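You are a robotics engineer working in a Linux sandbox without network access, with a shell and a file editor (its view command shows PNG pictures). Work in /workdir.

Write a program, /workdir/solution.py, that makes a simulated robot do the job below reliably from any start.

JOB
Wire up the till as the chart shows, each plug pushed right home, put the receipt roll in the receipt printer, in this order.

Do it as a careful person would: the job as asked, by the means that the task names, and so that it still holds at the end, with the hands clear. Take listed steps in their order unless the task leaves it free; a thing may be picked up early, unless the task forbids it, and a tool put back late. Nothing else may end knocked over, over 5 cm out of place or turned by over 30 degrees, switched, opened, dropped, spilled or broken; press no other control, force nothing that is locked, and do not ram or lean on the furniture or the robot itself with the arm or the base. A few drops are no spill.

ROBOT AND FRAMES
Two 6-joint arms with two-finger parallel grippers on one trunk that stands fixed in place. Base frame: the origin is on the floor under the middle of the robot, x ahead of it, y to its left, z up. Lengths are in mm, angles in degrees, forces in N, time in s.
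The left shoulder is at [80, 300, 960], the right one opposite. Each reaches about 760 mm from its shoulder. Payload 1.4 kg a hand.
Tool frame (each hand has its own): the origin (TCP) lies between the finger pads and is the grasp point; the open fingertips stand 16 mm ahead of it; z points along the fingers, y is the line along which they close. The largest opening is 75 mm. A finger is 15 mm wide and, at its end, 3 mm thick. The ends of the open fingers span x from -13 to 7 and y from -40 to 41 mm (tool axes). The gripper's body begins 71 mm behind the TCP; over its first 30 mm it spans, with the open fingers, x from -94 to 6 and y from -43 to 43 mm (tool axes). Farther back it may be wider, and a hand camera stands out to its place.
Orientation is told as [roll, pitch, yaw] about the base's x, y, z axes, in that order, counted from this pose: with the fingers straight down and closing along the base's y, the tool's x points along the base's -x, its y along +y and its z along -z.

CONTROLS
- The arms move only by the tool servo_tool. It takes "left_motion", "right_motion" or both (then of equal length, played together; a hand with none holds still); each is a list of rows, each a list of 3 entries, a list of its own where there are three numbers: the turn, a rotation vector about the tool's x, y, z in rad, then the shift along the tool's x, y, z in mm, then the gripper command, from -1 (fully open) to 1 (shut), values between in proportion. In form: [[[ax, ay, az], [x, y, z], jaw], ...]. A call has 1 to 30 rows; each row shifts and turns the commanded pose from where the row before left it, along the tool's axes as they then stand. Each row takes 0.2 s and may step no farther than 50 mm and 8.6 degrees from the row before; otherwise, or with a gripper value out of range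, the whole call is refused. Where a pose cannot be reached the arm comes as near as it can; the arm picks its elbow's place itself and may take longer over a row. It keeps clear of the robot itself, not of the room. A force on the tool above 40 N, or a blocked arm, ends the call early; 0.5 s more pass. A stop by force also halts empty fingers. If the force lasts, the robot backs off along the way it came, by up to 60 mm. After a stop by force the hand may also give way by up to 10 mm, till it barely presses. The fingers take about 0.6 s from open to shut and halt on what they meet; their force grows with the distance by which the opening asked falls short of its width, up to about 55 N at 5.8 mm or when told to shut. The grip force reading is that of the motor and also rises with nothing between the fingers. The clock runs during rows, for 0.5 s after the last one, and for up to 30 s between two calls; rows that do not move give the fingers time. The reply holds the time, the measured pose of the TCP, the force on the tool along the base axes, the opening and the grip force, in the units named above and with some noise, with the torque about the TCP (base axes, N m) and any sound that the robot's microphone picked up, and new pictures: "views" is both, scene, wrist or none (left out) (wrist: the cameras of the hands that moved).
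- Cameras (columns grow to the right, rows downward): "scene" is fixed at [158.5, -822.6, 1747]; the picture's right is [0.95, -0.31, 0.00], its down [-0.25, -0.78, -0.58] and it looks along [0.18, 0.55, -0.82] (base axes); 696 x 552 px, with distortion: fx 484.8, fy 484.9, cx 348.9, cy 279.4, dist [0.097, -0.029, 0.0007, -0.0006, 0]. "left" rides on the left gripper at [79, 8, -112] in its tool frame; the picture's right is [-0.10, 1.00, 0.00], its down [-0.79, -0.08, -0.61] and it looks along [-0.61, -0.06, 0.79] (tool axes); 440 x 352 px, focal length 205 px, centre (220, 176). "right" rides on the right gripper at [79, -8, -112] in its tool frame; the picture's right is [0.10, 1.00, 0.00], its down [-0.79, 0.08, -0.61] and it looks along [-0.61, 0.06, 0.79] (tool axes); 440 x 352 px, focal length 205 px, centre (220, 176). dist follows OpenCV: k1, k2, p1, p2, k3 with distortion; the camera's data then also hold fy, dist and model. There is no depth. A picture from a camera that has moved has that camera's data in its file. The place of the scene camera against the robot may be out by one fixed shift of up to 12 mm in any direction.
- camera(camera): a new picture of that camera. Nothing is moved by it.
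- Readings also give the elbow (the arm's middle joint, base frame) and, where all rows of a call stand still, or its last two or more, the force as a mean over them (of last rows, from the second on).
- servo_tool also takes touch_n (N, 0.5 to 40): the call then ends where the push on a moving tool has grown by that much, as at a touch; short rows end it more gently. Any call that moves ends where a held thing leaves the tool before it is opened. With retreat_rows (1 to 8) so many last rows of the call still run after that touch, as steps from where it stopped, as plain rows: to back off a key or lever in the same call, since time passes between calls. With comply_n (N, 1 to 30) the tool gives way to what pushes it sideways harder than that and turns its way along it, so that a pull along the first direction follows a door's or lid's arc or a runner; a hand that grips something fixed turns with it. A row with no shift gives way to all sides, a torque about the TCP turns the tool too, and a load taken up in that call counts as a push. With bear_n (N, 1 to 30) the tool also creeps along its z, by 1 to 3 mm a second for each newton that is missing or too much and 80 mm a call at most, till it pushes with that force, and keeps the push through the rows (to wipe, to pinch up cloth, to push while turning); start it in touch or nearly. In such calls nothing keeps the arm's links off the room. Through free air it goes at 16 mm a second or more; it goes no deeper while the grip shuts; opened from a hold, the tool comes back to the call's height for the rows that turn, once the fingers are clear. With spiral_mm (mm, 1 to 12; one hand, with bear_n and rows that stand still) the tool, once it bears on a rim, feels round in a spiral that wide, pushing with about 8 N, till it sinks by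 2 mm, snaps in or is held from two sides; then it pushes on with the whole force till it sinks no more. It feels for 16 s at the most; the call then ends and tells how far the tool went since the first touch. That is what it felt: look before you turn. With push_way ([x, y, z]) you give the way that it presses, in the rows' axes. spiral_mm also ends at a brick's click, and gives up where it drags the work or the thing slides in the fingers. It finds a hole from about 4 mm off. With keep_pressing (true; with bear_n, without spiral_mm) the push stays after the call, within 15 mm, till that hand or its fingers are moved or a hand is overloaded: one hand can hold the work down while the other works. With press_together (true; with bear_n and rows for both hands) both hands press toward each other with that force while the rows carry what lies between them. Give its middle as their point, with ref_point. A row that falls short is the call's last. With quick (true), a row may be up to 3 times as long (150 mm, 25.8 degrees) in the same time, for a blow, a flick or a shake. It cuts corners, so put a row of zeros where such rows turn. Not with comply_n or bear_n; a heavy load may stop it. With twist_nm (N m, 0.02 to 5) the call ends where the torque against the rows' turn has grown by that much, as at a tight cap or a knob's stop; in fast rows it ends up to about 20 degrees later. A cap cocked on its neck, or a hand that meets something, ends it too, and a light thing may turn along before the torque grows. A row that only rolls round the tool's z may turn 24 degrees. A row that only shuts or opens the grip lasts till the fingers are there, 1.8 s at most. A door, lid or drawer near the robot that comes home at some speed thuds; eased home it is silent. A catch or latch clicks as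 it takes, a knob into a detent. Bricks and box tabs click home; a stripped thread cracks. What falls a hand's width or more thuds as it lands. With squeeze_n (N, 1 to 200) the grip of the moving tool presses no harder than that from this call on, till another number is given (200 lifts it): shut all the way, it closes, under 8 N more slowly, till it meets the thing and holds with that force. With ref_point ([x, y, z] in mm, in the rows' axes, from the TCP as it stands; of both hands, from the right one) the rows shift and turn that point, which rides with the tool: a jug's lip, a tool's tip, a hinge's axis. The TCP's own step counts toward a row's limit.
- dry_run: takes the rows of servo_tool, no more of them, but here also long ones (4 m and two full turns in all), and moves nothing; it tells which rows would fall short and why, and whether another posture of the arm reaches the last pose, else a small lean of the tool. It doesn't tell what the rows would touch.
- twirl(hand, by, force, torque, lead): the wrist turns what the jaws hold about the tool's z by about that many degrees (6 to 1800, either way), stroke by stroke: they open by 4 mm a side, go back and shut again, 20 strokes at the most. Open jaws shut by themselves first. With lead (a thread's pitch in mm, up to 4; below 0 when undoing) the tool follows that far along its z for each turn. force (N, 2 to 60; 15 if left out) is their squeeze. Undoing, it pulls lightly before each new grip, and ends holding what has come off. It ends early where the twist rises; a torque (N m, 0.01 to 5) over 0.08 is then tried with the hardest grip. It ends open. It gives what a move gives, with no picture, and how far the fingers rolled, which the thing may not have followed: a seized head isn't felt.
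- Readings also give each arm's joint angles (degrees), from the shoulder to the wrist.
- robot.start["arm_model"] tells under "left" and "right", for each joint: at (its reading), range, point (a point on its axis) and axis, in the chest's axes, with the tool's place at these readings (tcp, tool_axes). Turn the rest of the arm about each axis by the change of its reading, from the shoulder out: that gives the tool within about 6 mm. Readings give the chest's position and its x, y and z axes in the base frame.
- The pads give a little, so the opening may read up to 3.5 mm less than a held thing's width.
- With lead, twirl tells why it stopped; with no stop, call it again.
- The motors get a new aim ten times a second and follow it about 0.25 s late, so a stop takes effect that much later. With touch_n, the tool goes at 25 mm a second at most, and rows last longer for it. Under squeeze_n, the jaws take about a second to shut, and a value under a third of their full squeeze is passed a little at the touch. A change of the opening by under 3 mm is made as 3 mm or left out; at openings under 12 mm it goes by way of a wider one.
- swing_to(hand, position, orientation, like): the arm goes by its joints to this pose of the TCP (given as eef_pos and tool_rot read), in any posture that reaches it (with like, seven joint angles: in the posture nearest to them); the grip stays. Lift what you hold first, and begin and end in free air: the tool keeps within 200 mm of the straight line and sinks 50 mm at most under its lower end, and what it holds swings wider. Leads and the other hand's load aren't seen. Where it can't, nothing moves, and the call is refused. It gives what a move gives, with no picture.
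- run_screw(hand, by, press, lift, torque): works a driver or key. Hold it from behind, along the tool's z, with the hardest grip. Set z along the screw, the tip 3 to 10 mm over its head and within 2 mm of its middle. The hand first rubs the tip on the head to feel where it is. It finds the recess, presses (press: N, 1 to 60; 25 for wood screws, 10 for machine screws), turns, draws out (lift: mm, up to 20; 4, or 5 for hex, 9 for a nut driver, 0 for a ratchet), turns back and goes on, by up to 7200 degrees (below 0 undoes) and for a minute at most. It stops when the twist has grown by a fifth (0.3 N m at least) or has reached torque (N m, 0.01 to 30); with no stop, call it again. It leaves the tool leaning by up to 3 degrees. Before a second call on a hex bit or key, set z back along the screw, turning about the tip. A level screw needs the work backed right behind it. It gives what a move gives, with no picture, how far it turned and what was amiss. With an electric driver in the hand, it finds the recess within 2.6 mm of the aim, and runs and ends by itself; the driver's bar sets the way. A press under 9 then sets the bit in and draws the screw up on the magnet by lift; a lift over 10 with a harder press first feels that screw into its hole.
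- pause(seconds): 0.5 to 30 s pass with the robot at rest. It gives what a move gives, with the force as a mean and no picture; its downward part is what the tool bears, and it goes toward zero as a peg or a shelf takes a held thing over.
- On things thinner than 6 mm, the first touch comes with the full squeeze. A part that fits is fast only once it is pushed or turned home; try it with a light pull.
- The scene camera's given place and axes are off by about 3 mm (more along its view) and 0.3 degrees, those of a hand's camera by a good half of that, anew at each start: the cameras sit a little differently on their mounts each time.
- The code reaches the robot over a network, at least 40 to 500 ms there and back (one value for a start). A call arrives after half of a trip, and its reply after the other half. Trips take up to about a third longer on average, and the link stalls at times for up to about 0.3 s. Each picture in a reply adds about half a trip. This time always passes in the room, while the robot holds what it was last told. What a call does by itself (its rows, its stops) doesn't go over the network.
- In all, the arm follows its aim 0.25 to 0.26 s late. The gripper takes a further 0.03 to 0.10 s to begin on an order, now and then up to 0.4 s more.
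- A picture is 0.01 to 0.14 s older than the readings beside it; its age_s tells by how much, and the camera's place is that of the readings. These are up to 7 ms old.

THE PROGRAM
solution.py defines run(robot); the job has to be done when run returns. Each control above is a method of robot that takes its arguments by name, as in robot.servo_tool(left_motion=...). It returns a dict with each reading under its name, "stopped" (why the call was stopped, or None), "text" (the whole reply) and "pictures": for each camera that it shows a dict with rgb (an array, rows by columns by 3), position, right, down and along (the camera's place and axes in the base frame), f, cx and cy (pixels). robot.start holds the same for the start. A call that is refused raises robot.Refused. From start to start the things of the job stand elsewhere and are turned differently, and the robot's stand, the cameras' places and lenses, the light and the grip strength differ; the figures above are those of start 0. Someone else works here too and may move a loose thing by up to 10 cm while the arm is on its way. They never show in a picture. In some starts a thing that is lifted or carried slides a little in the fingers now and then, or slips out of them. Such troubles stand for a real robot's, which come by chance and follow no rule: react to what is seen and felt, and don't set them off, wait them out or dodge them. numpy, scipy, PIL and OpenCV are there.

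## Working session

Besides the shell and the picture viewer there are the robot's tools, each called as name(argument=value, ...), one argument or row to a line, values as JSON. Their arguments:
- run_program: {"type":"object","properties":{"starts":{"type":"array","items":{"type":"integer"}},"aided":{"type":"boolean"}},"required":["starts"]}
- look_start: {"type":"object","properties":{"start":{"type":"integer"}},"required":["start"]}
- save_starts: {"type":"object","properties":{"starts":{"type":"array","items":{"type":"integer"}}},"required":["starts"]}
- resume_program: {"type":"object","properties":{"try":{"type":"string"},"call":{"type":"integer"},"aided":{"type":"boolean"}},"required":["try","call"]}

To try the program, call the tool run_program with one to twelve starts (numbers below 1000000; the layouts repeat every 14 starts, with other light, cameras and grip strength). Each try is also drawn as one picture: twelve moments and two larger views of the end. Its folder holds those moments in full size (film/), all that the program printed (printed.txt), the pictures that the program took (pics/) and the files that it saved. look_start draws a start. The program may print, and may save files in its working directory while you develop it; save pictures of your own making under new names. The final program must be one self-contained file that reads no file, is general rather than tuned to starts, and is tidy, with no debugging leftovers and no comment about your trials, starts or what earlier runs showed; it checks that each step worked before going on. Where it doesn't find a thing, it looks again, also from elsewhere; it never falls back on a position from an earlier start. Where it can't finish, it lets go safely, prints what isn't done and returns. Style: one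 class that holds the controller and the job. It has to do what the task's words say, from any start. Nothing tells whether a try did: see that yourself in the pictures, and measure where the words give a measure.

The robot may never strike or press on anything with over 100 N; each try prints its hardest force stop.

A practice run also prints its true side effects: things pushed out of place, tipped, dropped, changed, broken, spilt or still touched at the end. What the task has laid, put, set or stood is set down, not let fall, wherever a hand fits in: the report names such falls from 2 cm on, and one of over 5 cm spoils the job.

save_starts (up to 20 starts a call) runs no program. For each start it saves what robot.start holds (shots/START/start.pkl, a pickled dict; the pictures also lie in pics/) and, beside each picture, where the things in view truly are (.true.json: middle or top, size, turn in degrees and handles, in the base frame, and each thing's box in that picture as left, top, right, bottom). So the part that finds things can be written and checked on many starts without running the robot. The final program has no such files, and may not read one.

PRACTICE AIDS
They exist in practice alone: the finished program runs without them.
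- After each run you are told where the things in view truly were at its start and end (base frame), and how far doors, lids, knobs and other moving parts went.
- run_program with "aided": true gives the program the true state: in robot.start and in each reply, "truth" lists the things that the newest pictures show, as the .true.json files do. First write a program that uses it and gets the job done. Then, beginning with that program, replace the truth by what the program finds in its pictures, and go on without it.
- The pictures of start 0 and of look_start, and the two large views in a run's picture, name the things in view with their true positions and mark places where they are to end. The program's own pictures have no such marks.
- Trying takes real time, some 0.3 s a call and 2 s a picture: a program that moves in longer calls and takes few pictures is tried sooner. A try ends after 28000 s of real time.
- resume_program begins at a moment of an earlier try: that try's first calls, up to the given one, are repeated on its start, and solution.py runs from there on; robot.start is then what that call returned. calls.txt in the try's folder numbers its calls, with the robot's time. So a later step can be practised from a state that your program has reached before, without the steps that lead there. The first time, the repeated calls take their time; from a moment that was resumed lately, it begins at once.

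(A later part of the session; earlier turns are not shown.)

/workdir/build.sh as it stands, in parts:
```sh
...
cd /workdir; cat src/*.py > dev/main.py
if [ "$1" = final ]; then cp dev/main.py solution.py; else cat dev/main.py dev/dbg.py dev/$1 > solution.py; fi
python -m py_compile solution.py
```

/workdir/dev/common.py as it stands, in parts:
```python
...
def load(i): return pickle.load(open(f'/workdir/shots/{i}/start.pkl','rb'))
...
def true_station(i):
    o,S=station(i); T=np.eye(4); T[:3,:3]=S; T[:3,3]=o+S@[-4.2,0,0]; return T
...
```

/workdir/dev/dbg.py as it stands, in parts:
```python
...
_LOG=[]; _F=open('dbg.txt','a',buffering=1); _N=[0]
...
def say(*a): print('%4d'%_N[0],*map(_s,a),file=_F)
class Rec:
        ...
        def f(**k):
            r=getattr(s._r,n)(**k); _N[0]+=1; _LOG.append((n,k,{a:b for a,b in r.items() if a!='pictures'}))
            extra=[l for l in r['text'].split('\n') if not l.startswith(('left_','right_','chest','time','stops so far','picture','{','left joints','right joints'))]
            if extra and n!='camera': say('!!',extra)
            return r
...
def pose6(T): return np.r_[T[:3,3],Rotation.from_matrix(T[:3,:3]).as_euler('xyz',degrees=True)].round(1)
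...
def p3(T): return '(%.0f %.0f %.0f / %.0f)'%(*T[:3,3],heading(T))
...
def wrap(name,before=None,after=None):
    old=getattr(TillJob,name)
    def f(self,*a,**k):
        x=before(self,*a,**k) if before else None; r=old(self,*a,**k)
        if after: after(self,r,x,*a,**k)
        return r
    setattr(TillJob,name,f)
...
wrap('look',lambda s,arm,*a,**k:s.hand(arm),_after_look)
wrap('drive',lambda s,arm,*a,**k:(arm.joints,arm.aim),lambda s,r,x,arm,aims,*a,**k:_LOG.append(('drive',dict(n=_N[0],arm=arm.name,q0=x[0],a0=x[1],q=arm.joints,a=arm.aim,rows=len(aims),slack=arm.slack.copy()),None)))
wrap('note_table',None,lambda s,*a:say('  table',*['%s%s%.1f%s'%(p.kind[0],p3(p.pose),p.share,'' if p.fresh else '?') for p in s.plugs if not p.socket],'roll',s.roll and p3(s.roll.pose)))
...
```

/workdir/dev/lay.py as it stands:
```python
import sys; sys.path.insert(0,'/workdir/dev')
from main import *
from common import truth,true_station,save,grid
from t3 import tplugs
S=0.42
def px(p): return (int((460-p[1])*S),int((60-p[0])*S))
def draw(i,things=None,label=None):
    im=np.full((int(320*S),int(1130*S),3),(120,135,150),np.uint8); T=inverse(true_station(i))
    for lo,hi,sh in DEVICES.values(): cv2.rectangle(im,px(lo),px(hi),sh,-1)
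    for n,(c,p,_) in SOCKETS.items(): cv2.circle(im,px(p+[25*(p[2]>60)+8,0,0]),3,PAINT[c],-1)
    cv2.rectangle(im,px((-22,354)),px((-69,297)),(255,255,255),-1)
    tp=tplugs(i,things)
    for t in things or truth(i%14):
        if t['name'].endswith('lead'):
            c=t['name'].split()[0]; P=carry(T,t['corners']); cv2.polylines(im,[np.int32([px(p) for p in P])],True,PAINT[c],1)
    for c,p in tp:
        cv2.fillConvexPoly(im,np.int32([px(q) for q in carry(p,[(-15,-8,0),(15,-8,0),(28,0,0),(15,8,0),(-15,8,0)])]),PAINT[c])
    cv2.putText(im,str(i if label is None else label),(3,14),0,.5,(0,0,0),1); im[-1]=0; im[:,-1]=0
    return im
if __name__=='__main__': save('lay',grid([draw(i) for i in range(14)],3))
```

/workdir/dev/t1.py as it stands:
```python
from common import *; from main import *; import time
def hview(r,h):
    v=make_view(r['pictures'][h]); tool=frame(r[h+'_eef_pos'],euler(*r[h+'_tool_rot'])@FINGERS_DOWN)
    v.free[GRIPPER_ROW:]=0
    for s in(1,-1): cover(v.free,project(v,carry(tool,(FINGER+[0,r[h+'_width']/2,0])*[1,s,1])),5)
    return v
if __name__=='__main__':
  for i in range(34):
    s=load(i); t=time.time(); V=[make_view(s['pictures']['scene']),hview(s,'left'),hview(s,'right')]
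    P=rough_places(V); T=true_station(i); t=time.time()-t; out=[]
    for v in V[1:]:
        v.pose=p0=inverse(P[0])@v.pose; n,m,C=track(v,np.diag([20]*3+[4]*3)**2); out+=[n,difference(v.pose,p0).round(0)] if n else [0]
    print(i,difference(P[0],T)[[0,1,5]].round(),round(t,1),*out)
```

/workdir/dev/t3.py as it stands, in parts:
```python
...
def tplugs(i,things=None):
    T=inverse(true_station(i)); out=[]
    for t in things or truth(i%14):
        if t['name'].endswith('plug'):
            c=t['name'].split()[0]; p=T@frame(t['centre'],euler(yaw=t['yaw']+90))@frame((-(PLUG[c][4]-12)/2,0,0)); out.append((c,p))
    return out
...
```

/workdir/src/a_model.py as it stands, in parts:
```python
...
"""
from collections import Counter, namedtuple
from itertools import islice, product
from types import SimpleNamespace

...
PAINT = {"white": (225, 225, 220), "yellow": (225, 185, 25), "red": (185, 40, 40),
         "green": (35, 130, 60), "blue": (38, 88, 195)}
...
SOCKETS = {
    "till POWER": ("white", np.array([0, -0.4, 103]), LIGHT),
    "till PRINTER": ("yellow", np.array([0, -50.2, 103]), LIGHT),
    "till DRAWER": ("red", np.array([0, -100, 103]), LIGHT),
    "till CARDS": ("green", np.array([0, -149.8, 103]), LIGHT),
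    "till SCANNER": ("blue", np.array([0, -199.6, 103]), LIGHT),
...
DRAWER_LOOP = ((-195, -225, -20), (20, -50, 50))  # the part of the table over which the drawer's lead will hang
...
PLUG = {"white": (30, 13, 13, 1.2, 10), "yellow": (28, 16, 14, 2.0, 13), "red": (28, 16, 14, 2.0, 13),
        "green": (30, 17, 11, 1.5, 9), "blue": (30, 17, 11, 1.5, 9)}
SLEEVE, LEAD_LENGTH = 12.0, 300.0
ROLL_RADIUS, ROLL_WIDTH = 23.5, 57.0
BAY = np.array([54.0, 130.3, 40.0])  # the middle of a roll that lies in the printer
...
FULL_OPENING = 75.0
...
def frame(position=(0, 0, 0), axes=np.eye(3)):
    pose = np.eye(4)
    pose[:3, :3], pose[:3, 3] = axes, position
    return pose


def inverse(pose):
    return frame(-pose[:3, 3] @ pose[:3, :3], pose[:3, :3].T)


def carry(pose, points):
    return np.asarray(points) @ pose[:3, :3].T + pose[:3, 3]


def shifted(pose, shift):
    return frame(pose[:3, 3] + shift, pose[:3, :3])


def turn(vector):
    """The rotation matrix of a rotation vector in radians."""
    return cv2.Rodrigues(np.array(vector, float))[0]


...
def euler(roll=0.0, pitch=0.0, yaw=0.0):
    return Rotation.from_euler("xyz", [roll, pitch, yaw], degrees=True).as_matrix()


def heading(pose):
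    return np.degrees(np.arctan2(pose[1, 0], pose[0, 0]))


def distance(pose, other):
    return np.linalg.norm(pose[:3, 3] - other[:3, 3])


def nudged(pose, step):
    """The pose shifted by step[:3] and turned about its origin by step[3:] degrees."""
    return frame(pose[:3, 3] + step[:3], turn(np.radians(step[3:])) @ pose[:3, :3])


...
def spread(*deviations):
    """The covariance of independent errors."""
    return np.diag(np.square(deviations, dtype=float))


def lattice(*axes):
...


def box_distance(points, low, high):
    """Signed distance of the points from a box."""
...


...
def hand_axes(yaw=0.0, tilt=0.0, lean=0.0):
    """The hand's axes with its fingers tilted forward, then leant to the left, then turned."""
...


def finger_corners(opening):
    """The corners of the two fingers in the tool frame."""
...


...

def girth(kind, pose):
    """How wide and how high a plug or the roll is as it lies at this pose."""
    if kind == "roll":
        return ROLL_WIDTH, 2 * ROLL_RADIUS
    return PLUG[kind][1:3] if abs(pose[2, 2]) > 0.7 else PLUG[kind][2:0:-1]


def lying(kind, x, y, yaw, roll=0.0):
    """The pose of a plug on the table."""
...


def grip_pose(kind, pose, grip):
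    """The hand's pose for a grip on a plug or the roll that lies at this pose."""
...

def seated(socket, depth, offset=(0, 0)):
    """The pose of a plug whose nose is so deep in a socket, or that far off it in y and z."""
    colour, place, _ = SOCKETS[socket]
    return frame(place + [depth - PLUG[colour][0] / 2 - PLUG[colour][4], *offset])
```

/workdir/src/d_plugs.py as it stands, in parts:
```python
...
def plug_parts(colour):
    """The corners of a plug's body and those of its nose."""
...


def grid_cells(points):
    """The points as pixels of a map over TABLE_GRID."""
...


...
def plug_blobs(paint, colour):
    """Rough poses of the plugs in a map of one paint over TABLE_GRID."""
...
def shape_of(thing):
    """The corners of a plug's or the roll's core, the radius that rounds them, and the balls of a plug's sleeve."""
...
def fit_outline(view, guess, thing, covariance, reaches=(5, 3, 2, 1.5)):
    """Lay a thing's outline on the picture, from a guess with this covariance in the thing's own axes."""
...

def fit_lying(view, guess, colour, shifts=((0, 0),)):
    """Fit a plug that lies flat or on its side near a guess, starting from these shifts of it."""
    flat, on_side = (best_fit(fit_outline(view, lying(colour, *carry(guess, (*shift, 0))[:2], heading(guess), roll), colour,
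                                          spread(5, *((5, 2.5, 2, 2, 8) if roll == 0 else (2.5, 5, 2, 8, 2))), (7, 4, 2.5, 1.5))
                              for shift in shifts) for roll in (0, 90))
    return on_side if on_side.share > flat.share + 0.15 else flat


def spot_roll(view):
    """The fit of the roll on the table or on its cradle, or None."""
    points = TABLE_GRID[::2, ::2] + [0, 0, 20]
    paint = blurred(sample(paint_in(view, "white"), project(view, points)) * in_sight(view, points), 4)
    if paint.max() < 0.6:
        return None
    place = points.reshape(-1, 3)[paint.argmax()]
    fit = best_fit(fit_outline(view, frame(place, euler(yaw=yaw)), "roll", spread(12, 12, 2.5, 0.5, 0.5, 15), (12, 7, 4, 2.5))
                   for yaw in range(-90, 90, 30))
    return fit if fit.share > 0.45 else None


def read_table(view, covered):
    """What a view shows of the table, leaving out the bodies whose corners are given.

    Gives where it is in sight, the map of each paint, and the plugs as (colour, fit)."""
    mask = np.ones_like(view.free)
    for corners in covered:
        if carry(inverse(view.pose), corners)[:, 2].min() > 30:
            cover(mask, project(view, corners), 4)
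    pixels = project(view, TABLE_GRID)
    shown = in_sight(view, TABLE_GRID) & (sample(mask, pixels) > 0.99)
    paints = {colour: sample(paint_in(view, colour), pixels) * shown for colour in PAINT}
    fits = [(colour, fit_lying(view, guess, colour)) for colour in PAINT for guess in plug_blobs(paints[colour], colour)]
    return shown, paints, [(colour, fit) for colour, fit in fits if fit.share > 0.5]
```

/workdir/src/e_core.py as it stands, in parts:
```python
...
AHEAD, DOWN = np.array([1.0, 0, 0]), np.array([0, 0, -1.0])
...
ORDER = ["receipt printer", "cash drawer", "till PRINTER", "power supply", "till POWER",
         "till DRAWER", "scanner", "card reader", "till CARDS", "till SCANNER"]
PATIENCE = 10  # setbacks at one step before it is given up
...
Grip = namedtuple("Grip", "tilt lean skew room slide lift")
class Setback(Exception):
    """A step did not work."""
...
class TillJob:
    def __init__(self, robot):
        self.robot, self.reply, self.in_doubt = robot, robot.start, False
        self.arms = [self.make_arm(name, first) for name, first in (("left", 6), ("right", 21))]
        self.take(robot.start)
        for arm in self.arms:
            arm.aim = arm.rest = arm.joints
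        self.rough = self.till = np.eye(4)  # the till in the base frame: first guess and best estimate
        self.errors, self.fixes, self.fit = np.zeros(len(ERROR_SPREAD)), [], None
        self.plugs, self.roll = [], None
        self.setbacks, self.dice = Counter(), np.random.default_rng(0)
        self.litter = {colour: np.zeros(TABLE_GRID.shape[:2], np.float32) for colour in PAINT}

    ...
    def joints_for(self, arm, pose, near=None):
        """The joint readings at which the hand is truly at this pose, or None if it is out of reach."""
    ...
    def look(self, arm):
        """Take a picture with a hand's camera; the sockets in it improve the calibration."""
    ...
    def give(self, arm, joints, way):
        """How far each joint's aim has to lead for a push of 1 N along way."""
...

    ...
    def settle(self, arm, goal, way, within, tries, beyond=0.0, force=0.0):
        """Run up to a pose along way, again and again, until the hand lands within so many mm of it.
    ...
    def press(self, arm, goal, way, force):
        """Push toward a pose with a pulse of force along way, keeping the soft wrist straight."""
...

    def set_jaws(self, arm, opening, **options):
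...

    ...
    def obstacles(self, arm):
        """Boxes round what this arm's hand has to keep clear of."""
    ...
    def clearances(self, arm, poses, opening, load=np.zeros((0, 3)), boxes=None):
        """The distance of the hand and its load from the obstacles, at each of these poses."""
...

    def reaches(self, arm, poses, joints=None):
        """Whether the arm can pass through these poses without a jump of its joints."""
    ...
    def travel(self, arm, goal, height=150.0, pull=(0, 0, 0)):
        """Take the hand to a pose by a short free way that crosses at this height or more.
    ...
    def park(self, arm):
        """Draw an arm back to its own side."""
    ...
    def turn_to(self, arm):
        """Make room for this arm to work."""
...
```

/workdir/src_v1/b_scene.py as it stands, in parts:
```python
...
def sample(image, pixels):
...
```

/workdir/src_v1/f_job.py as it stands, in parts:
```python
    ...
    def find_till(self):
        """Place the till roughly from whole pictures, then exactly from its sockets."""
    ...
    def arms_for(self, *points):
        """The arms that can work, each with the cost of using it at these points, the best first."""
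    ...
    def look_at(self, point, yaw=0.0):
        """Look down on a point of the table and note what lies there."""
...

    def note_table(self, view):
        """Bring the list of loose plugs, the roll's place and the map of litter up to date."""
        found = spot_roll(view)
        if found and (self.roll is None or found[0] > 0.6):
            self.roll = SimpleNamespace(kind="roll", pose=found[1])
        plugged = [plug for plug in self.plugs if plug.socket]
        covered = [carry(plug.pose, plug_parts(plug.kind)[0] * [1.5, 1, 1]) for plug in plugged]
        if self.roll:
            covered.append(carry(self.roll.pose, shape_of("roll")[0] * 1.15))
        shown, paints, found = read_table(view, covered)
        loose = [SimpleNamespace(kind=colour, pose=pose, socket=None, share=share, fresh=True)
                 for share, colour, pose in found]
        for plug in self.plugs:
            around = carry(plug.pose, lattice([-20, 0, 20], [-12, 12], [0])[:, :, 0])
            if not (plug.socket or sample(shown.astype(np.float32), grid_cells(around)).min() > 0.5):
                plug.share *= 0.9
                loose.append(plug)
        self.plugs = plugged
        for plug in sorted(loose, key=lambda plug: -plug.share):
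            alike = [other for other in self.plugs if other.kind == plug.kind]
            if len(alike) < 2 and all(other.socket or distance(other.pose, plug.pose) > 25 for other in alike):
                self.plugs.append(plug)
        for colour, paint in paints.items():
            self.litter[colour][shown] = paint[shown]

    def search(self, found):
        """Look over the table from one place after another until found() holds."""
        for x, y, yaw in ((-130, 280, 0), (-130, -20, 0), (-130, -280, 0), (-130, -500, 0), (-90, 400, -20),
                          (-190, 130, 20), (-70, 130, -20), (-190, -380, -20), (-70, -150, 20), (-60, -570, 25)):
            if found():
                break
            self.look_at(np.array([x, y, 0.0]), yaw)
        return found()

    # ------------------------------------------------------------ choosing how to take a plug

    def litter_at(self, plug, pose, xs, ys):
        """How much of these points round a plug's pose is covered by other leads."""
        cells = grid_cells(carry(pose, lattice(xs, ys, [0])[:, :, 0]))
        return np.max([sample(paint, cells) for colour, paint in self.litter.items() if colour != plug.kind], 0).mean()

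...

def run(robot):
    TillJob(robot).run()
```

```bash
cd /workdir && cat src/*.py > dev/main.py && cd dev && OMP_NUM_THREADS=1 python lay.py && OMP_NUM_THREADS=1 timeout 500 python t1.py | head -40
```

```text
0 [ 4.  0. -1.] 2.5 0 0
1 [19.  5. -4.] 2.5 0 0
2 [ 9. 55.  0.] 2.6 0 0
3 [ 9. -5.  0.] 2.5 0 4 [ 8. -2. -0. -1. -1. -1.]
4 [9. 0. 0.] 2.5 0 0
5 [-16. -25.  -5.] 2.5 0 0
6 [ 14. -10.   4.] 2.6 0 0
7 [  9. -10.  -2.] 2.5 0 0
8 [-1.  0.  0.] 2.6 0 0
9 [19.  8. -3.] 2.5 0 0
10 [-6.  0.  0.] 2.6 0 0
11 [4. 0. 0.] 2.5 0 5 [ 4.  2.  2.  0.  0. -0.]
12 [-1. -5.  0.] 2.4 0 6 [-3. -1. -1.  0. -2. -4.]
13 [ 4.  5. -1.] 2.5 0 5 [ 9. 14. -2. -0.  1. -3.]
14 [ -6. -15.  -1.] 2.5 0 0
15 [14. 10. -4.] 2.5 0 0
16 [ 9. 10. -3.] 2.9 0 0
17 [ 4. -5.  1.] 2.6 0 4 [10. -6. -2. -0. -1. -1.]
18 [4. 0. 0.] 2.6 0 0
19 [-16. -20.  -5.] 2.6 0 0
20 [19. 15. -1.] 2.3 0 0
21 [ 9.  0. -2.] 2.5 0 0
22 [4. 0. 0.] 2.4 0 4 [ 8. -2.  0. -0.  1.  1.]
23 [-1.  8.  1.] 2.3 4 [14. -8.  7.  5.  4.  2.] 0
24 [ 39. -10.  -5.] 2.3 0 0
25 [4. 5. 0.] 2.2 0 6 [ 5.  5.  1.  1.  0. -0.]
26 [-1. -5.  0.] 2.2 0 5 [-10.  -2.   2.  -0.  -3.  -4.]
27 [-11.   0.   4.] 2.3 0 5 [ 4. -6.  1. -1. -1.  1.]
28 [ 4.  5. -2.] 2.2 0 0
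29 [ 9.  0. -2.] 2.3 0 0
30 [ 9. 10. -3.] 2.4 0 0
31 [ 9. 10.  0.] 2.5 0 4 [ 4. 14.  1. -1. -1. -2.]
32 [-1. 10. -2.] 2.4 0 0
33 [ 4.  5. -1.] 2.4 0 0
```

View /workdir/pics/lay.png

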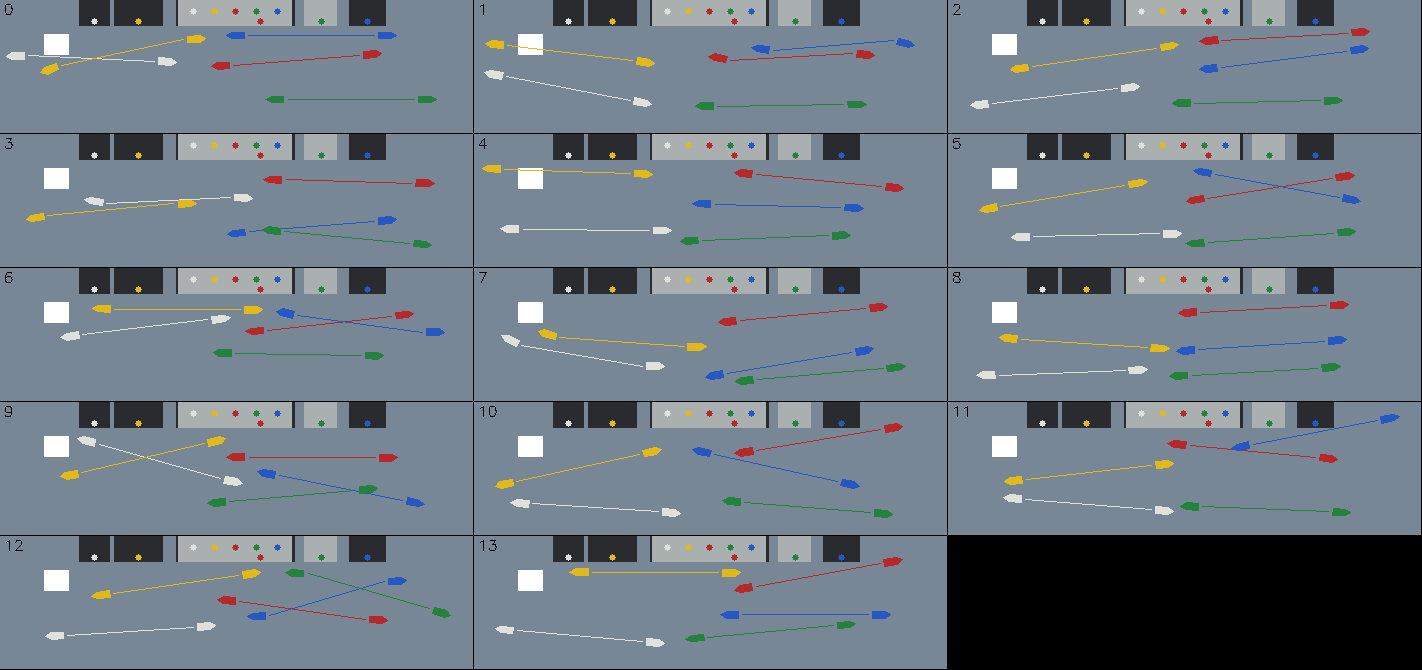

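```bash
cd /workdir && python - <<'EOF'
import re
p='src/a_model.py'; s=open(p).read()
s=s.replace("from collections import Counter, namedtuple\n","from collections import Counter, namedtuple\nfrom contextlib import suppress\n")
s=s.replace('''def girth(kind, pose):
    """How wide and how high a plug or the roll is as it lies at this pose."""
    if kind == "roll":
        return ROLL_WIDTH, 2 * ROLL_RADIUS
    return PLUG[kind][1:3] if abs(pose[2, 2]) > 0.7 else PLUG[kind][2:0:-1]
''','''def roll_of(pose):
    """90 for a plug that lies on its side, 0 for one that lies flat."""
    return 90 * (abs(pose[2, 1]) > abs(pose[2, 2]))


def girth(kind, pose):
    """How wide and how high a plug or the roll is as it lies at this pose."""
    if kind == "roll":
        return ROLL_WIDTH, 2 * ROLL_RADIUS
    return PLUG[kind][2:0:-1] if roll_of(pose) else PLUG[kind][1:3]
''')
s=s.replace('''def seated(socket''','''def clamped(hand, pose):
    """How a thing at this pose sits in the tool frame once the fingers have shut on it and lined it up."""
    pose = inverse(hand) @ pose
    across = pose[:3, 1 + abs(pose[1, 1:3]).argmax()]
    swing = np.cross(across * np.sign(across[1]), [0, 1, 0])
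    return frame(pose[:3, 3] * [1, 0, 1], turn(swing / np.sinc(np.arcsin(np.linalg.norm(swing)) / np.pi)) @ pose[:3, :3])


def seated(socket''')
open(p,'w').write(s)

p='src/d_plugs.py'; s=open(p).read()
a=s.index('def fit_lying'); b=s.index('def spot_roll')
s=s[:a]+'''def fit_lying(view, guess, colour, roll, shifts=((0, 0),)):
    """Fit a plug that lies on the table with this roll near a guess, starting from these shifts of it."""
    covariance = spread(5, 2.5, 5, 2, 8, 2) if roll else spread(5, 5, 2.5, 2, 2, 8)
    return best_fit(fit_outline(view, lying(colour, *carry(lying(colour, *guess[:2, 3], heading(guess)), (*shift, 0))[:2],
                                            heading(guess), roll), colour, covariance, (7, 4, 2.5, 1.5)) for shift in shifts)


'''+s[b:]
s=s.replace('''    fits = [(colour, fit_lying(view, guess, colour)) for colour in PAINT for guess in plug_blobs(paints[colour], colour)]
    return shown, paints, [(colour, fit) for colour, fit in fits if fit.share > 0.5]
''','''    plugs = []
    for colour, paint in paints.items():
        for guess in plug_blobs(paint, colour):
            flat, on_side = (fit_lying(view, guess, colour, roll) for roll in (0, 90))
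            plugs.append((colour, on_side if on_side.share > flat.share + 0.15 else flat))
    return shown, paints, [(colour, fit) for colour, fit in plugs if fit.share > 0.5]
''')
open(p,'w').write(s)

p='src/e_core.py'; s=open(p).read()
s=s.replace("self.setbacks, self.dice = Counter(), np.random.default_rng(0)","self.setbacks, self.boldness, self.dice = Counter(), 0, np.random.default_rng(0)")
open(p,'w').write(s)

old=open('src/f_job.py').read()
head=old[:old.index('    def note_table')]
new=head+'''    def note_table(self, view):
        """Bring the list of loose plugs, the roll's place and the map of litter up to date."""
        roll = spot_roll(view)
        if roll and (self.roll is None or roll.share > 0.6):
            self.roll = SimpleNamespace(kind="roll", pose=roll.pose, fresh=True)
        plugged = [plug for plug in self.plugs if plug.socket]
        covered = [carry(plug.pose, plug_parts(plug.kind)[0] * [1.5, 1, 1]) for plug in plugged]
        if self.roll:
            covered.append(carry(self.roll.pose, shape_of("roll")[0] * 1.15))
        shown, paints, found = read_table(view, covered)
        loose = [SimpleNamespace(kind=colour, pose=fit.pose, socket=None, share=fit.share, fresh=True)
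                 for colour, fit in found]
        for plug in self.plugs:
            around = carry(plug.pose, lattice([-20, 0, 20], [-12, 12], [0])[:, :, 0])
            if not (plug.socket or sample(shown.astype(np.float32), grid_cells(around)).min() > 0.5):
                plug.share *= 0.9
                loose.append(plug)
        self.plugs = plugged
        for plug in sorted(loose, key=lambda plug: -plug.share):
            alike = [other for other in self.plugs if other.kind == plug.kind]
            if len(alike) < 2 and all(other.socket or distance(other.pose, plug.pose) > 25 for other in alike):
                self.plugs.append(plug)
        for colour, paint in paints.items():
            self.litter[colour][shown] = paint[shown]

    def search(self, found, near=None):
        """Look over the table from one place after another until found() holds."""
        places = [(-130, 280, 0), (-130, -20, 0), (-130, -280, 0), (-130, -500, 0), (-90, 400, -20),
                  (-190, 130, 20), (-70, 130, -20), (-190, -380, -20), (-70, -150, 20), (-60, -570, 25)]
        for x, y, yaw in places if near is None else sorted(places, key=lambda place: abs(place[1] - near[1])):
            if found():
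                break
            self.look_at(np.array([x, y, 0.0]), yaw)
        return found()

    def review(self, thing):
        """Look at a thing again that may have moved; True if that was needed."""
        if thing.fresh:
            return False
        thing.fresh = True
        self.look_at(thing.pose[:3, 3])
        return True

    def loose_ends(self, colour):
        """The plugs of a lead that are in no socket, first the one that lies nearer to the till's middle."""
        return sorted((plug for plug in self.plugs if plug.kind == colour and not plug.socket),
                      key=lambda plug: abs(plug.pose[1, 3] - SOCKETS["till DRAWER"][1][1]))

    # ------------------------------------------------------------ choosing how to take a plug

    def litter_at(self, plug, pose, xs, ys):
        """How much of these points round a plug's pose is covered by other leads."""
        cells = grid_cells(carry(lying(plug.kind, *pose[:2, 3], heading(pose)), lattice(xs, ys, [0])[:, :, 0]))
        return np.max([sample(paint, cells) for colour, paint in self.litter.items() if colour != plug.kind], 0).mean()

    def grips(self, plug, pose, arm, options):
        """Those of the options (cost, grip) that this arm can use on a plug at this pose, the best first."""
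        width, boxes, rated = girth(plug.kind, pose)[0], self.obstacles(arm), []
        others = np.array([other.pose[:3, 3] for other in self.plugs if other is not plug] + [BAY])
        for cost, grip in options:
            hand, xs = grip_pose(plug.kind, pose, grip), grip.slide + np.r_[-6:13:3]
            beside = np.linspace(width / 2 + 2, (width + grip.room) / 2 + 5, 6)
            cost += self.litter_at(plug, pose, xs, np.r_[-beside, beside]) * (30 if grip.lift > 3 else 100)
            cost += self.litter_at(plug, pose, xs, [-4, 0, 4]) * 60
            cost += 12 * (np.linalg.norm(others - (hand @ arm.mount)[:3, 3], axis=1).min() < 45)
            rated.append((cost + 4 * self.boldness * self.dice.random(), grip, hand))
        for cost, grip, hand in sorted(rated, key=lambda item: item[0]):
            way = [hand, shifted(hand, [0, 0, 30]), self.hover(hand)]
            if self.clearances(arm, way, width + grip.room, boxes=boxes).min() > 4 and self.reaches(arm, way):
                yield cost, grip

    @staticmethod
    def hover(hand):
        """The pose from which the hand comes down to a grip: above and behind it, and off the devices' faces."""
        return shifted(hand, hand[:3, 0] * [27, 27, 0] + [-np.clip(hand[0, 3] + 60, 0, 25), 0, 70])

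    def can_seat(self, arm, socket, in_hand):
        """Whether this arm can push a plug home that it holds like this."""
        colour = SOCKETS[socket][0]
        way = [seated(socket, depth) @ inverse(in_hand) for depth in (PLUG[colour][4], -40)]
        joints = self.joints_for(arm, way[0])
        if joints is None or not self.reaches(arm, way, joints):
            return False
        pushing = joints + 24 * self.give(arm, joints, AHEAD)
        return (((arm.limits[0] < pushing) & (pushing < arm.limits[1])).all()
                and self.clearances(arm, way, PLUG[colour][1]).min() > 4)

    def plan_grip(self, plug, pose, socket):
        """The best (cost, arm, grip) to take a plug at this pose straight to a socket, or None."""
        if roll_of(pose):
            return None
        plans, holds = [], [Grip(tilt, 0, 0, 0, slide, 0) for tilt in (43, 48.5, 35) for slide in (-3, -7, 1)]
        for arm_cost, arm in self.arms_for(pose[:3, 3], SOCKETS[socket][1]):
            if plans and arm_cost > plans[0][0]:
                break
            options = [(abs(hold.tilt - 43) / 2 + abs(hold.slide + 3) / 2 + abs(lean) / 2 + abs(skew) / 4 + (22 - room) / 5 + lift,
                        hold._replace(lean=lean, skew=skew, room=room, lift=lift))
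                       for hold in holds if self.can_seat(arm, socket, clamped(grip_pose(plug.kind, pose, hold), pose))
                       for lean, skew, room, lift in product((0, 9, -9), (0, 12, -12), (22, 12), (0, 4.5))]
            plans += [(arm_cost + cost, arm, grip) for cost, grip in islice(self.grips(plug, pose, arm, options), 1)]
        return min(plans, key=lambda plan: plan[0], default=None)

    def anchor(self, plug):
        """Where a plug's lead is fast, if its other end is in a socket."""
        return next((carry(other.pose, (-27, 0, 0)) for other in self.plugs
                     if other.kind == plug.kind and other.socket and other is not plug), None)

    def free_places(self, plug, near):
        """Poses on the open table, near this one, to which a plug's lead lets it go, the best first."""
        rated, anchor = [], self.anchor(plug)
        xs = np.unique(np.clip(near[0, 3] + np.array([-100, -50, -25, 0, 25, 50, 100]), -195, -70))
        for x, aside, turning in product(xs, np.r_[-150:151:30], np.r_[-120:121:30]):
            place = lying(plug.kind, x, near[1, 3] + aside, heading(near) + turning)
            if anchor is None or np.linalg.norm(carry(place, (-27, 0, 0)) - anchor) < LEAD_LENGTH - 25:
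                litter = self.litter_at(plug, place, np.r_[-24:31:6], np.r_[-24:25:4])
                in_way = plug.kind != "red" and box_distance(place[:3, 3], *DRAWER_LOOP) < 10
                rated.append((distance(place, near) / 10 + abs(turning) / 8 + 150 * litter + 20 * in_way, place))
        return [place for _, place in sorted(rated, key=lambda item: item[0])]

    def landing(self, arm, kind, in_hand, place, roll):
        """The hand's pose that sets a plug down at a place with this roll, or None if the arm cannot do that."""
        hand, width = place @ frame(axes=euler(roll)) @ inverse(in_hand), PLUG[kind][1]
        corners = np.vstack([carry(in_hand, plug_parts(kind)[0]), *finger_corners(width)])
        hand = shifted(hand, [0, 0, -carry(hand, corners)[:, 2].min()])
        way = [hand, shifted(hand, [0, 0, 25] - 30 * hand[:3, 2])]
        if self.clearances(arm, way, width + 4).min() > 2 and self.reaches(arm, way):
            return hand

    def plan_shift(self, plug, socket, near):
        """How to move a plug to a place near a pose, from where it can be taken for a socket: (arm, grip, place, roll).

        A plug that lies on its side is set down tipped so far that it falls flat."""
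        rolls = self.dice.permutation([35, 145]) if roll_of(plug.pose) else [0]
        options = [(abs(grip.tilt - 20) / 10 + abs(grip.lean) / 3 + abs((grip.skew + 90) % 180 - 90) / 5
                    + (22 - grip.room) / 5 + grip.lift / 2, grip)
                   for grip in map(Grip._make, product((0,) if rolls[0] else (35, 20, 0), (0, 10, -10, 18, -18, 26, -26),
                                                       (0, 20, -20, 180, 160, 200), (22, 12), (0,), (0, 4.5)))]
        ways = sorted(((arm_cost + cost, arm, grip) for arm_cost, arm in self.arms_for(plug.pose[:3, 3], near[:3, 3])
                       for cost, grip in islice(self.grips(plug, plug.pose, arm, options), 12)), key=lambda way: way[0])
        for place in self.free_places(plug, near)[:250] if ways else []:
            for (_, arm, grip), roll in product(ways, rolls):
                if self.landing(arm, plug.kind, clamped(grip_pose(plug.kind, plug.pose, grip), plug.pose), place, roll) is not None:
                    plan = self.plan_grip(plug, place, socket)
                    if plan and (self.boldness or not (plan[2].lean or plan[2].skew)):
                        return arm, grip, place, roll
                    break
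        raise Setback(f"a {plug.kind} plug lies out of reach")

    # ------------------------------------------------------------ taking and laying down

    def close_in(self, arm, plug, grip):
        """Bring the open fingers round a plug on the table, looking as they come nearer."""
        def above(height):
            return shifted(grip_pose(plug.kind, plug.pose, grip), [0, 0, height])

        self.travel(arm, self.hover(above(0)), 130)
        fit = fit_lying(self.look(arm), plug.pose, plug.kind, roll_of(plug.pose), ((0, 0), (6, 0), (-6, 0), (0, 6), (0, -6)))
        if fit.share < 0.45 or distance(fit.pose, plug.pose) > 15:
            plug.fresh = False
            raise Setback(f"a {plug.kind} plug is not where it was")
        plug.pose = fit.pose
        self.follow(arm, [above(28)], 15)
        self.settle(arm, above(20), DOWN, 3, 2)
        fit = fit_outline(self.look(arm), plug.pose, plug.kind, fit.covariance + spread(0.7, 1.5, 0.7, 0.5, 0.5, 1), (6, 3, 2, 1.5))
        if fit.share < 0.15:
            plug.fresh = False
            raise Setback(f"a {plug.kind} plug is not where it was")
        if fit.share > 0.4:
            plug.pose = fit.pose
        self.settle(arm, above(0), DOWN, 1.8, 3, beyond=0 if grip.lift else 2.5)

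    def pick(self, arm, plug, grip):
        """Grip a plug; the fingers' opening tells whether they have it, and which way up."""
        width, height = girth(plug.kind, plug.pose)
        self.turn_to(arm)
        arm.opening = width + grip.room
        self.close_in(arm, plug, grip)
        self.set_jaws(arm, 0)
        if abs(arm.width + 1 - width) > 1:
            plug.fresh = abs(arm.width + 1 - height) < 1
            if plug.fresh:
                plug.pose = lying(plug.kind, *plug.pose[:2, 3], heading(plug.pose), 90 - roll_of(plug.pose))
            raise Setback(f"the fingers missed a {plug.kind} plug")
        self.note_grip(arm, plug)

    def note_grip(self, arm, thing):
        thing.gripped = inverse(nudged(arm.mount, self.errors[arm.errors][9:])) @ clamped(self.hand(arm), thing.pose)
        arm.held, thing.in_camera, thing.width = thing, thing.gripped, arm.width
        for other in self.plugs + [thing]:
            other.fresh = False

    def slack_pull(self, arm):
        """The shift toward its other end that keeps the held plug's lead slack as it is lifted."""
        anchor = self.anchor(arm.held)
        way = np.zeros(3) if anchor is None else (anchor - self.hand(arm)[:3, 3]) * [1, 1, 0]
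        return way * max(0, 1 - 0.77 * LEAD_LENGTH / max(np.linalg.norm(way), 1))

    def lay_down(self, arm, places, roll):
        """Set the held plug down at the first of these places that the arm can reach."""
        for place in places:
            hand = self.landing(arm, arm.held.kind, self.in_hand(arm), place, roll)
            if hand is not None:
                self.travel(arm, shifted(hand, [0, 0, 22]), 45, self.slack_pull(arm))
                self.follow(arm, [shifted(hand, DOWN)], 8)
                return self.let_go(arm)
        raise Setback(f"there is no place for a {arm.held.kind} plug")

    def let_go(self, arm, room=14):
        """Open the fingers a little and draw the hand away, backward and then up."""
        thing, hand = arm.held, self.hand(arm)
        if thing:
            thing.pose, arm.held = hand @ self.in_hand(arm), None
        self.set_jaws(arm, min(FULL_OPENING, max(arm.opening, arm.width + room)))
        back = shifted(hand, [0, 0, 8] - 25 * hand[:3, 2])
        self.follow(arm, [back, shifted(back, [0, 0, 30])], 12)

    def shift(self, plug, socket, near):
        arm, grip, place, roll = self.plan_shift(plug, socket, near)
        self.pick(arm, plug, grip)
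        self.lay_down(arm, [place], roll)

    # ------------------------------------------------------------ plugging in

    def nose(self, arm):
        """Where the tip of the held plug's nose is."""
        length, _, _, _, nose = PLUG[arm.held.kind]
        return carry(self.hand(arm) @ self.in_hand(arm), (length / 2 + nose, 0, 0))

    def seating(self, arm, socket, depth, offset=(0, 0)):
        """The hand's pose with the held plug's nose so deep in a socket."""
        return seated(socket, depth, offset) @ inverse(self.in_hand(arm))

    def plug_in(self, arm, socket):
        """Carry the held plug to a socket, line it up by sight and push it home."""
        self.travel(arm, self.seating(arm, socket, -40, (0, -3)), max(SOCKETS[socket][1][2] + 25, 95), self.slack_pull(arm))
        self.look(arm)
        for offset in ((0, 0), (0, 0), (1.2, -1), (-1.2, 1), (-1.2, -1), (1.2, 1)):
            self.settle(arm, self.seating(arm, socket, -11, (0, -7)), AHEAD, 3, 2)
            self.look(arm)
            self.settle(arm, self.seating(arm, socket, -4, offset), AHEAD, 2, 2)
            self.look(arm)
            self.settle(arm, self.seating(arm, socket, 0, offset), AHEAD, 1.3, 5, beyond=4, force=3)
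            if self.push_home(arm, socket, offset):
                return
            self.draw_back(arm)
        raise Setback(f"a {arm.held.kind} plug did not go into the {socket} socket")

    def push_home(self, arm, socket, offset=(0, 0)):
        """Push with growing force until the plug snaps in, and let go; False if it stands on the socket's rim."""
        plug, first = arm.held, self.nose(arm)[0]
        for force in (9, 16, 22, 26, 29, 31):
            self.press(arm, self.seating(arm, socket, self.nose(arm)[0] + 2.5, offset), AHEAD, force)
            if self.reply["text"].rfind("snap") > self.reply["text"].rfind("pop"):
                plug.socket = socket
                self.let_go(arm)
                plug.pose = seated(socket, PLUG[plug.kind][4] - 1)
                self.inspect(plug, self.look(arm))
                return True
            depth, *aside = self.nose(arm) - SOCKETS[socket][1]
            if np.hypot(*aside) > 4.5 or (force > 20 and depth < min(first + 1.5, 3.5)):
                break
        return False

    def draw_back(self, arm):
        """Pull the held plug off the devices' faces, no harder than needed."""
        for force in (2, 5, 9, 14, 20):
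            if self.nose(arm)[0] > -4:
                self.press(arm, shifted(self.hand(arm), -6 * AHEAD), -AHEAD, force)

    def inspect(self, plug, view):
        """How far a plug stands out of its socket in this view; infinite if it is not seen there."""
        home = seated(plug.socket, PLUG[plug.kind][4] - 1)
        fit = best_fit(fit_outline(view, shifted(home, -out * AHEAD), plug.kind, spread(2.5, 0.7, 0.5, 1, 1.5, 1.5), (4, 2.5, 1.5))
                       for out in (0, 4, 8))
        return home[0, 3] - fit.pose[0, 3] if fit.share > 0.4 else np.inf

    def check_plugs(self):
        """Look at every plug that should be in a socket."""
        self.in_doubt = False
        for plug in sorted((plug for plug in self.plugs if plug.socket), key=lambda plug: -plug.pose[1, 3]):
            for (_, arm), yaw in product(self.arms_for(plug.pose[:3, 3]), (0, 25, -25)):
                pose = frame(plug.pose[:3, 3] + euler(yaw=yaw) @ [-60, 0, 0] + [0, 0, 85], hand_axes(yaw, 25))
                if self.clearances(arm, [pose], 50)[0] > 12 and self.reaches(arm, [pose]):
                    self.turn_to(arm)
                    arm.opening = 50
                    self.travel(arm, pose, 160)
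                    self.inspect(plug, self.look(arm))
                    break

    # ------------------------------------------------------------ the wiring, step by step

    def open_sockets(self):
        """The sockets that still lack a plug, in the order to serve them."""
        order, taken = list(ORDER), [plug.socket for plug in self.plugs]
        if any(plug.pose[0, 3] > -140 for plug in self.loose_ends("white")[:1]):
            order.sort(key=lambda socket: socket != "power supply")
        return [socket for socket in order if socket not in taken]

    def make_room(self):
        """Draw a lead away whose end lies where the drawer's lead will hang; False if there is none."""
        for socket in ("till SCANNER", "till CARDS"):
            colour = SOCKETS[socket][0]
            ends, moves = self.loose_ends(colour), self.setbacks[colour]
            if ends and box_distance(ends[0].pose[:3, 3], *DRAWER_LOOP) < 0 and moves < 3:
                plug = ends[-1 if moves < 2 else 0]
                if not (self.review(ends[0]) or self.review(plug)):
                    self.setbacks[colour] += 1
                    y = DRAWER_LOOP[0][1] - 25 - (plug is not ends[0]) * (LEAD_LENGTH + 50)
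                    self.shift(plug, socket, lying(colour, plug.pose[0, 3], y, heading(plug.pose)))
                return True
        return False

    def work_on(self, socket):
        """Take the next step toward having a plug in this socket."""
        colour, place, _ = SOCKETS[socket]
        if socket == "cash drawer" and self.make_room():
            return
        if not self.search(lambda: self.loose_ends(colour), place):
            raise Setback(f"a {colour} plug was not found")
        choices = []
        for rank, plug in enumerate(self.loose_ends(colour)):
            plan = self.plan_grip(plug, plug.pose, socket)
            choices.append(((plan[0] if plan else 35) + rank * (25 - 8 * self.boldness), plug, plan))
        _, plug, plan = min(choices, key=lambda choice: choice[0])
        if self.review(plug):
            return
        if plan:
            self.pick(plan[1], plug, plan[2])
            self.plug_in(plan[1], socket)
        else:
            self.setbacks[socket] += 0.5
            self.shift(plug, socket, plug.pose)

    def attempt(self, name, step, *arguments):
        """Try a step; after each setback, its choices are varied more boldly."""
        self.boldness = min(int(self.setbacks[name]), 3)
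        try:
            step(*arguments)
        except Setback as setback:
            self.setbacks[name] += 1
            self.recover(setback)

    def recover(self, setback):
        """After a setback, leave the hands free of plugs and off the table."""
        for arm in self.arms:
            for _ in range(4):
                with suppress(Setback):
                    self.unload(arm)
                    break

    def unload(self, arm):
        thing = arm.held
        if thing and arm.width < 2.5:
            thing.pose[:2, 3], arm.held = self.hand(arm)[:2, 3], None
        if not arm.held:
            if self.hand(arm)[2, 3] < 60:
                self.let_go(arm)
        elif thing is not self.roll:
            thing.width = arm.width
            self.draw_back(arm)
            pose = self.hand(arm) @ self.in_hand(arm)
            self.lay_down(arm, self.free_places(thing, pose), 90 * (abs(self.in_hand(arm)[1, 1]) < 0.7))

    def wire_up(self):
        self.search(lambda: len(self.plugs) == len(SOCKETS))
        while True:
            sockets = [socket for socket in self.open_sockets() if self.setbacks[socket] < PATIENCE]
            if not sockets:
                return self.attempt("check", self.check_plugs)
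            self.attempt(sockets[0], self.work_on, sockets[0])

    # ------------------------------------------------------------ the roll

    def take_roll(self):
        """Grip the roll by its end faces."""
        roll = self.roll
        for (_, arm), tilt, skew in product(self.arms_for(roll.pose[:3, 3], BAY), (22, 10, 35, 0), (0, 180)):
            grip = Grip(tilt, 0, skew, FULL_OPENING - ROLL_WIDTH, 0, 5)
            hand, goal = grip_pose("roll", roll.pose, grip), grip_pose("roll", frame(BAY), grip._replace(skew=0))
            if (self.reaches(arm, [hand, self.hover(hand)]) and self.reaches(arm, [goal, shifted(goal, [0, 0, 80])])):
                break
        else:
            raise Setback("the roll lies out of reach")
        self.turn_to(arm)
        arm.opening = FULL_OPENING
        self.travel(arm, self.hover(hand), 140)
        fit = fit_outline(self.look(arm), roll.pose, "roll", spread(5, 5, 2.5, 0.5, 0.5, 6), (9, 5, 3, 2))
        if fit.share < 0.4 or distance(fit.pose, roll.pose) > 15:
            roll.fresh = False
            raise Setback("the roll is not where it was")
        roll.pose = fit.pose
        hand = grip_pose("roll", roll.pose, grip)
        self.follow(arm, [shifted(hand, [0, 0, 45])], 15)
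        self.settle(arm, shifted(hand, [0, 0, 35]), DOWN, 3, 3)
        self.look(arm)
        self.follow(arm, [hand], 8)
        self.set_jaws(arm, 0, squeeze_n=20)
        if abs(arm.width - ROLL_WIDTH) > 5:
            roll.fresh = False
            raise Setback("the fingers missed the roll")
        self.note_grip(arm, roll)
        return arm

    def drop_in(self, arm):
        """Lower the held roll into the printer's bay and let go."""
        in_hand = self.in_hand(arm)
        axes = hand_axes(0, 22)
        goal = frame(BAY - axes @ in_hand[:3, 3], axes)
        self.travel(arm, shifted(goal, [0, 0, 80]), 140)
        self.look(arm)
        self.settle(arm, shifted(goal, [0, 0, 68]), DOWN, 3, 3)
        self.look(arm)
        self.follow(arm, [shifted(goal, [0, 0, 10])], 10)
        self.follow(arm, [shifted(goal, [0, 0, -4])], 4)
        self.look(arm)
        self.let_go(arm, 10)
        self.look(arm)

    def load_roll(self):
        if not self.search(lambda: self.roll):
            raise Setback("the roll was not found")
        self.roll.fresh = False
        self.review(self.roll)
        self.drop_in(self.take_roll())

    def run(self):
        self.find_till()
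        self.wire_up()
        self.attempt("roll", self.load_roll)
        for arm in self.arms:
            self.park(arm)


def run(robot):
    TillJob(robot).run()
'''
open('src/f_job.py','w').write(new)

p='dev/dbg.py'; s=open(p).read()
a=s.index("wrap('drive'"); b=s.index('def run(robot)')
s=s[:a]+'''wrap('drive',lambda s,arm,*a,**k:(arm.joints,arm.aim),lambda s,r,x,arm,aims,*a,**k:_LOG.append(('drive',dict(n=_N[0],arm=arm.name,q0=x[0],a0=x[1],q=arm.joints,a=arm.aim,rows=len(aims)),None)))
def p4(T): return p3(T)+('S' if roll_of(T) else '')
def g4(g): return '(t%g l%g k%g r%g s%g u%g)'%tuple(g)
wrap('note_table',None,lambda s,*a:say('  table',*['%s%s%.1f%s'%(p.kind[0],p4(p.pose),p.share,'' if p.fresh else '?') for p in s.plugs if not p.socket],'roll',s.roll and p3(s.roll.pose)))
_cur=[None]
wrap('attempt',lambda s,name,*a:_cur.__setitem__(0,name))
wrap('plan_shift',None,lambda s,r,*a:say('SHIFT',p3(r[2]),r[3]))
wrap('recover',lambda s,why:say('SETBACK',_cur[0],':',why,[a.width for a in s.arms]))
wrap('pick',lambda s,arm,plug,grip:say('WORK',_cur[0],':',arm.name[0],plug.kind,p4(plug.pose),g4(grip)),lambda s,r,x,arm,thing,grip:say('  picked w',arm.width,'prior',pose6(frame(axes=hand_axes(0,47))@s.in_hand(arm))))
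_sock=[None]
def _nose(s,arm): return s.nose(arm)-SOCKETS[_sock[0]][1]
wrap('push_home',lambda s,arm,socket,*a:(_sock.__setitem__(0,socket),say('  aligned',_nose(s,arm))),lambda s,r,x,arm,socket,*a:say('HOME' if r else 'MISSED',socket))
wrap('press',None,lambda s,r,x,arm,goal,way,force:say('  press',int(force*way[0]),_nose(s,arm)) if arm.held and _sock[0] else 0)
_fo=fit_outline; _best=[0]
def best_fit(fits):
    r=max(fits,key=lambda f:f.share); _best[0]=r.share; return r
wrap('inspect',None,lambda s,r,x,plug,view:say('  out',plug.socket,r,_best[0]))
'''+s[b:]
open(p,'w').write(s)
EOF
./build.sh none.py && cd dev && cat > fake.py <<'EOF'
"planning check without the simulator: true plug poses, nominal arms"
from t3 import *; import sys
def job(i):
    s=load(i); j=TillJob(SimpleNamespace(start=s)); j.rough=j.till=true_station(i)
    j.plugs=[SimpleNamespace(kind=c,pose=p,socket=None,share=1,fresh=True) for c,p in tplugs(i)]
    j.roll=SimpleNamespace(kind='roll',pose=frame((-45.8,325.3,29)))
    def follow(arm,poses,pace=30):
        for p in poses: arm.joints=j.joints_for(arm,p,arm.joints)
    j.follow=follow
    for a in j.arms: a.ready=True; a.opening=a.width=3; j.park(a)
    return j
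def g4(g): return '(t%g l%g k%g r%g s%g u%g)'%tuple(g)
if __name__=='__main__':
  for i in map(int,sys.argv[1:]):
    j=job(i); t=time.time(); out=[]
    for so in ORDER:
        p=j.loose_ends(SOCKETS[so][0])[so.startswith('till')]
        pl=j.plan_grip(p,p.pose,so)
        if pl:
            if pl[2]!=(43,0,0,22,-3,0): out.append('   %s %s %s %.0f'%(so,pl[1].name[0],g4(pl[2]),pl[0]))
        else:
            try: r=j.plan_shift(p,so,p.pose); out.append('   %s %s %s -> %s %s %s'%(so,p.pose[:2,3].round(),round(heading(p.pose)),r[0].name,g4(r[1]),(*r[2][:2,3].round().tolist(),round(heading(r[2])))))
            except Setback as e: out.append('   FAIL %s %s %s'%(so,p.pose[:2,3].round(),round(heading(p.pose))))
    print(i,len(j.plugs),round(time.time()-t,1),'|'.join(out))
EOF
OMP_NUM_THREADS=1 timeout 550 python fake.py 0 1 2 3 4 5 6 7 8 10 11 12 13
```

```text
0 10 8.6    receipt printer l (t43 l9 k12 r22 s-3 u0) 21|   cash drawer r (t48.5 l0 k0 r22 s-7 u0) 10|   till PRINTER [-104.  337.] 111 -> left (t35 l0 k200 r22 s0 u0) (-154.0, 307.0, 111)|   till POWER l (t43 l0 k-12 r22 s1 u0) 14|   scanner [ -25. -106.] 90 -> right (t0 l18 k180 r12 s0 u0) (-70.0, -16.0, 90)|   card reader r (t43 l0 k-12 r22 s-3 u0) 7|   till SCANNER [ -25. -456.] -90 -> right (t20 l18 k0 r12 s0 u0) (-70.0, -456.0, -90)
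1 10 5.4    cash drawer r (t48.5 l0 k0 r22 s-7 u0) 9|   till PRINTER [-46. 405.] 83 -> left (t35 l0 k0 r22 s0 u0) (-96.0, 435.0, 83)|   scanner r (t43 l0 k0 r22 s-7 u0) 8|   till SCANNER r (t43 l0 k12 r22 s-3 u0) 11
2 10 3.7    receipt printer l (t48.5 l0 k0 r22 s-3 u0) 14|   cash drawer r (t48.5 l-9 k-12 r22 s-7 u0) 19|   till PRINTER l (t35 l0 k-12 r22 s-3 u0) 15|   till DRAWER [ -17. -517.] -87 -> right (t20 l0 k0 r22 s0 u0) (-70.0, -517.0, -87)|   scanner r (t43 l0 k0 r22 s-7 u0) 8
3 10 1.7    cash drawer r (t48.5 l-9 k0 r22 s-7 u0) 15|   till PRINTER l (t43 l0 k-12 r22 s-3 u0) 12|   till POWER l (t43 l0 k-12 r22 s-3 u0) 11|   scanner r (t43 l0 k0 r22 s-7 u0) 9
4 10 3.5    receipt printer l (t43 l9 k12 r22 s-3 u0) 18|   cash drawer r (t48.5 l-9 k0 r22 s-7 u0) 14|   till PRINTER l (t43 l-9 k0 r22 s-3 u4.5) 19|   scanner r (t43 l0 k0 r22 s-7 u0) 9
5 10 12.8    cash drawer r (t48.5 l0 k-12 r22 s-7 u0) 12|   till PRINTER [-117.  359.] 100 -> left (t0 l0 k0 r22 s0 u0) (-117.0, 359.0, 70)|   till DRAWER r (t43 l0 k12 r22 s-3 u0) 11|   scanner r (t43 l-9 k0 r22 s-7 u0) 13
6 10 3.5    receipt printer l (t43 l9 k12 r22 s-3 u0) 21|   cash drawer r (t48.5 l0 k0 r22 s-7 u0) 10|   till PRINTER r (t43 l-9 k-12 r22 s-3 u0) 21|   till POWER l (t35 l9 k-12 r22 s-3 u0) 20|   scanner r (t48.5 l0 k0 r22 s-7 u0) 10
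7 10 3.5    cash drawer r (t48.5 l0 k-12 r22 s-7 u0) 11|   till DRAWER r (t48.5 l0 k12 r22 s-3 u0) 14|   scanner r (t43 l0 k0 r22 s-7 u0) 9|   card reader r (t43 l0 k-12 r22 s1 u0) 9
8 10 1.4    cash drawer r (t48.5 l-9 k-12 r22 s-7 u0) 20|   till DRAWER r (t43 l9 k12 r22 s-3 u0) 16|   scanner r (t43 l0 k0 r22 s-7 u0) 9
10 10 1.5    cash drawer r (t48.5 l0 k-12 r22 s-7 u0) 12|   till PRINTER l (t43 l0 k-12 r22 s-3 u0) 12|   till POWER l (t43 l0 k-12 r22 s-3 u0) 11|   till DRAWER r (t35 l9 k12 r22 s-3 u0) 21|   scanner r (t43 l0 k0 r22 s-7 u0) 9
11 10 1.4    cash drawer r (t48.5 l-9 k-12 r22 s-7 u0) 22|   scanner r (t43 l-9 k-12 r22 s-7 u0) 14|   till SCANNER r (t43 l0 k12 r22 s-3 u0) 11
12 10 1.6    receipt printer l (t48.5 l9 k12 r22 s-3 u0) 21|   cash drawer r (t48.5 l0 k0 r22 s-7 u0) 14|   till PRINTER l (t35 l0 k-12 r22 s-3 u0) 15|   scanner r (t43 l0 k0 r22 s-7 u0) 8|   card reader r (t43 l-9 k-12 r22 s-3 u0) 12|   till SCANNER r (t43 l0 k12 r22 s-3 u0) 10
13 10 4.3    receipt printer [ -28. -146.] -90 -> right (t20 l-18 k180 r22 s0 u0) (-70.0, -266.0, -90)|   cash drawer r (t48.5 l0 k-12 r22 s-7 u0) 12|   till PRINTER r (t35 l-9 k-12 r12 s-3 u4.5) 31|   till DRAWER r (t35 l9 k12 r22 s-3 u0) 21|   scanner r (t43 l0 k0 r22 s-7 u0) 8
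```

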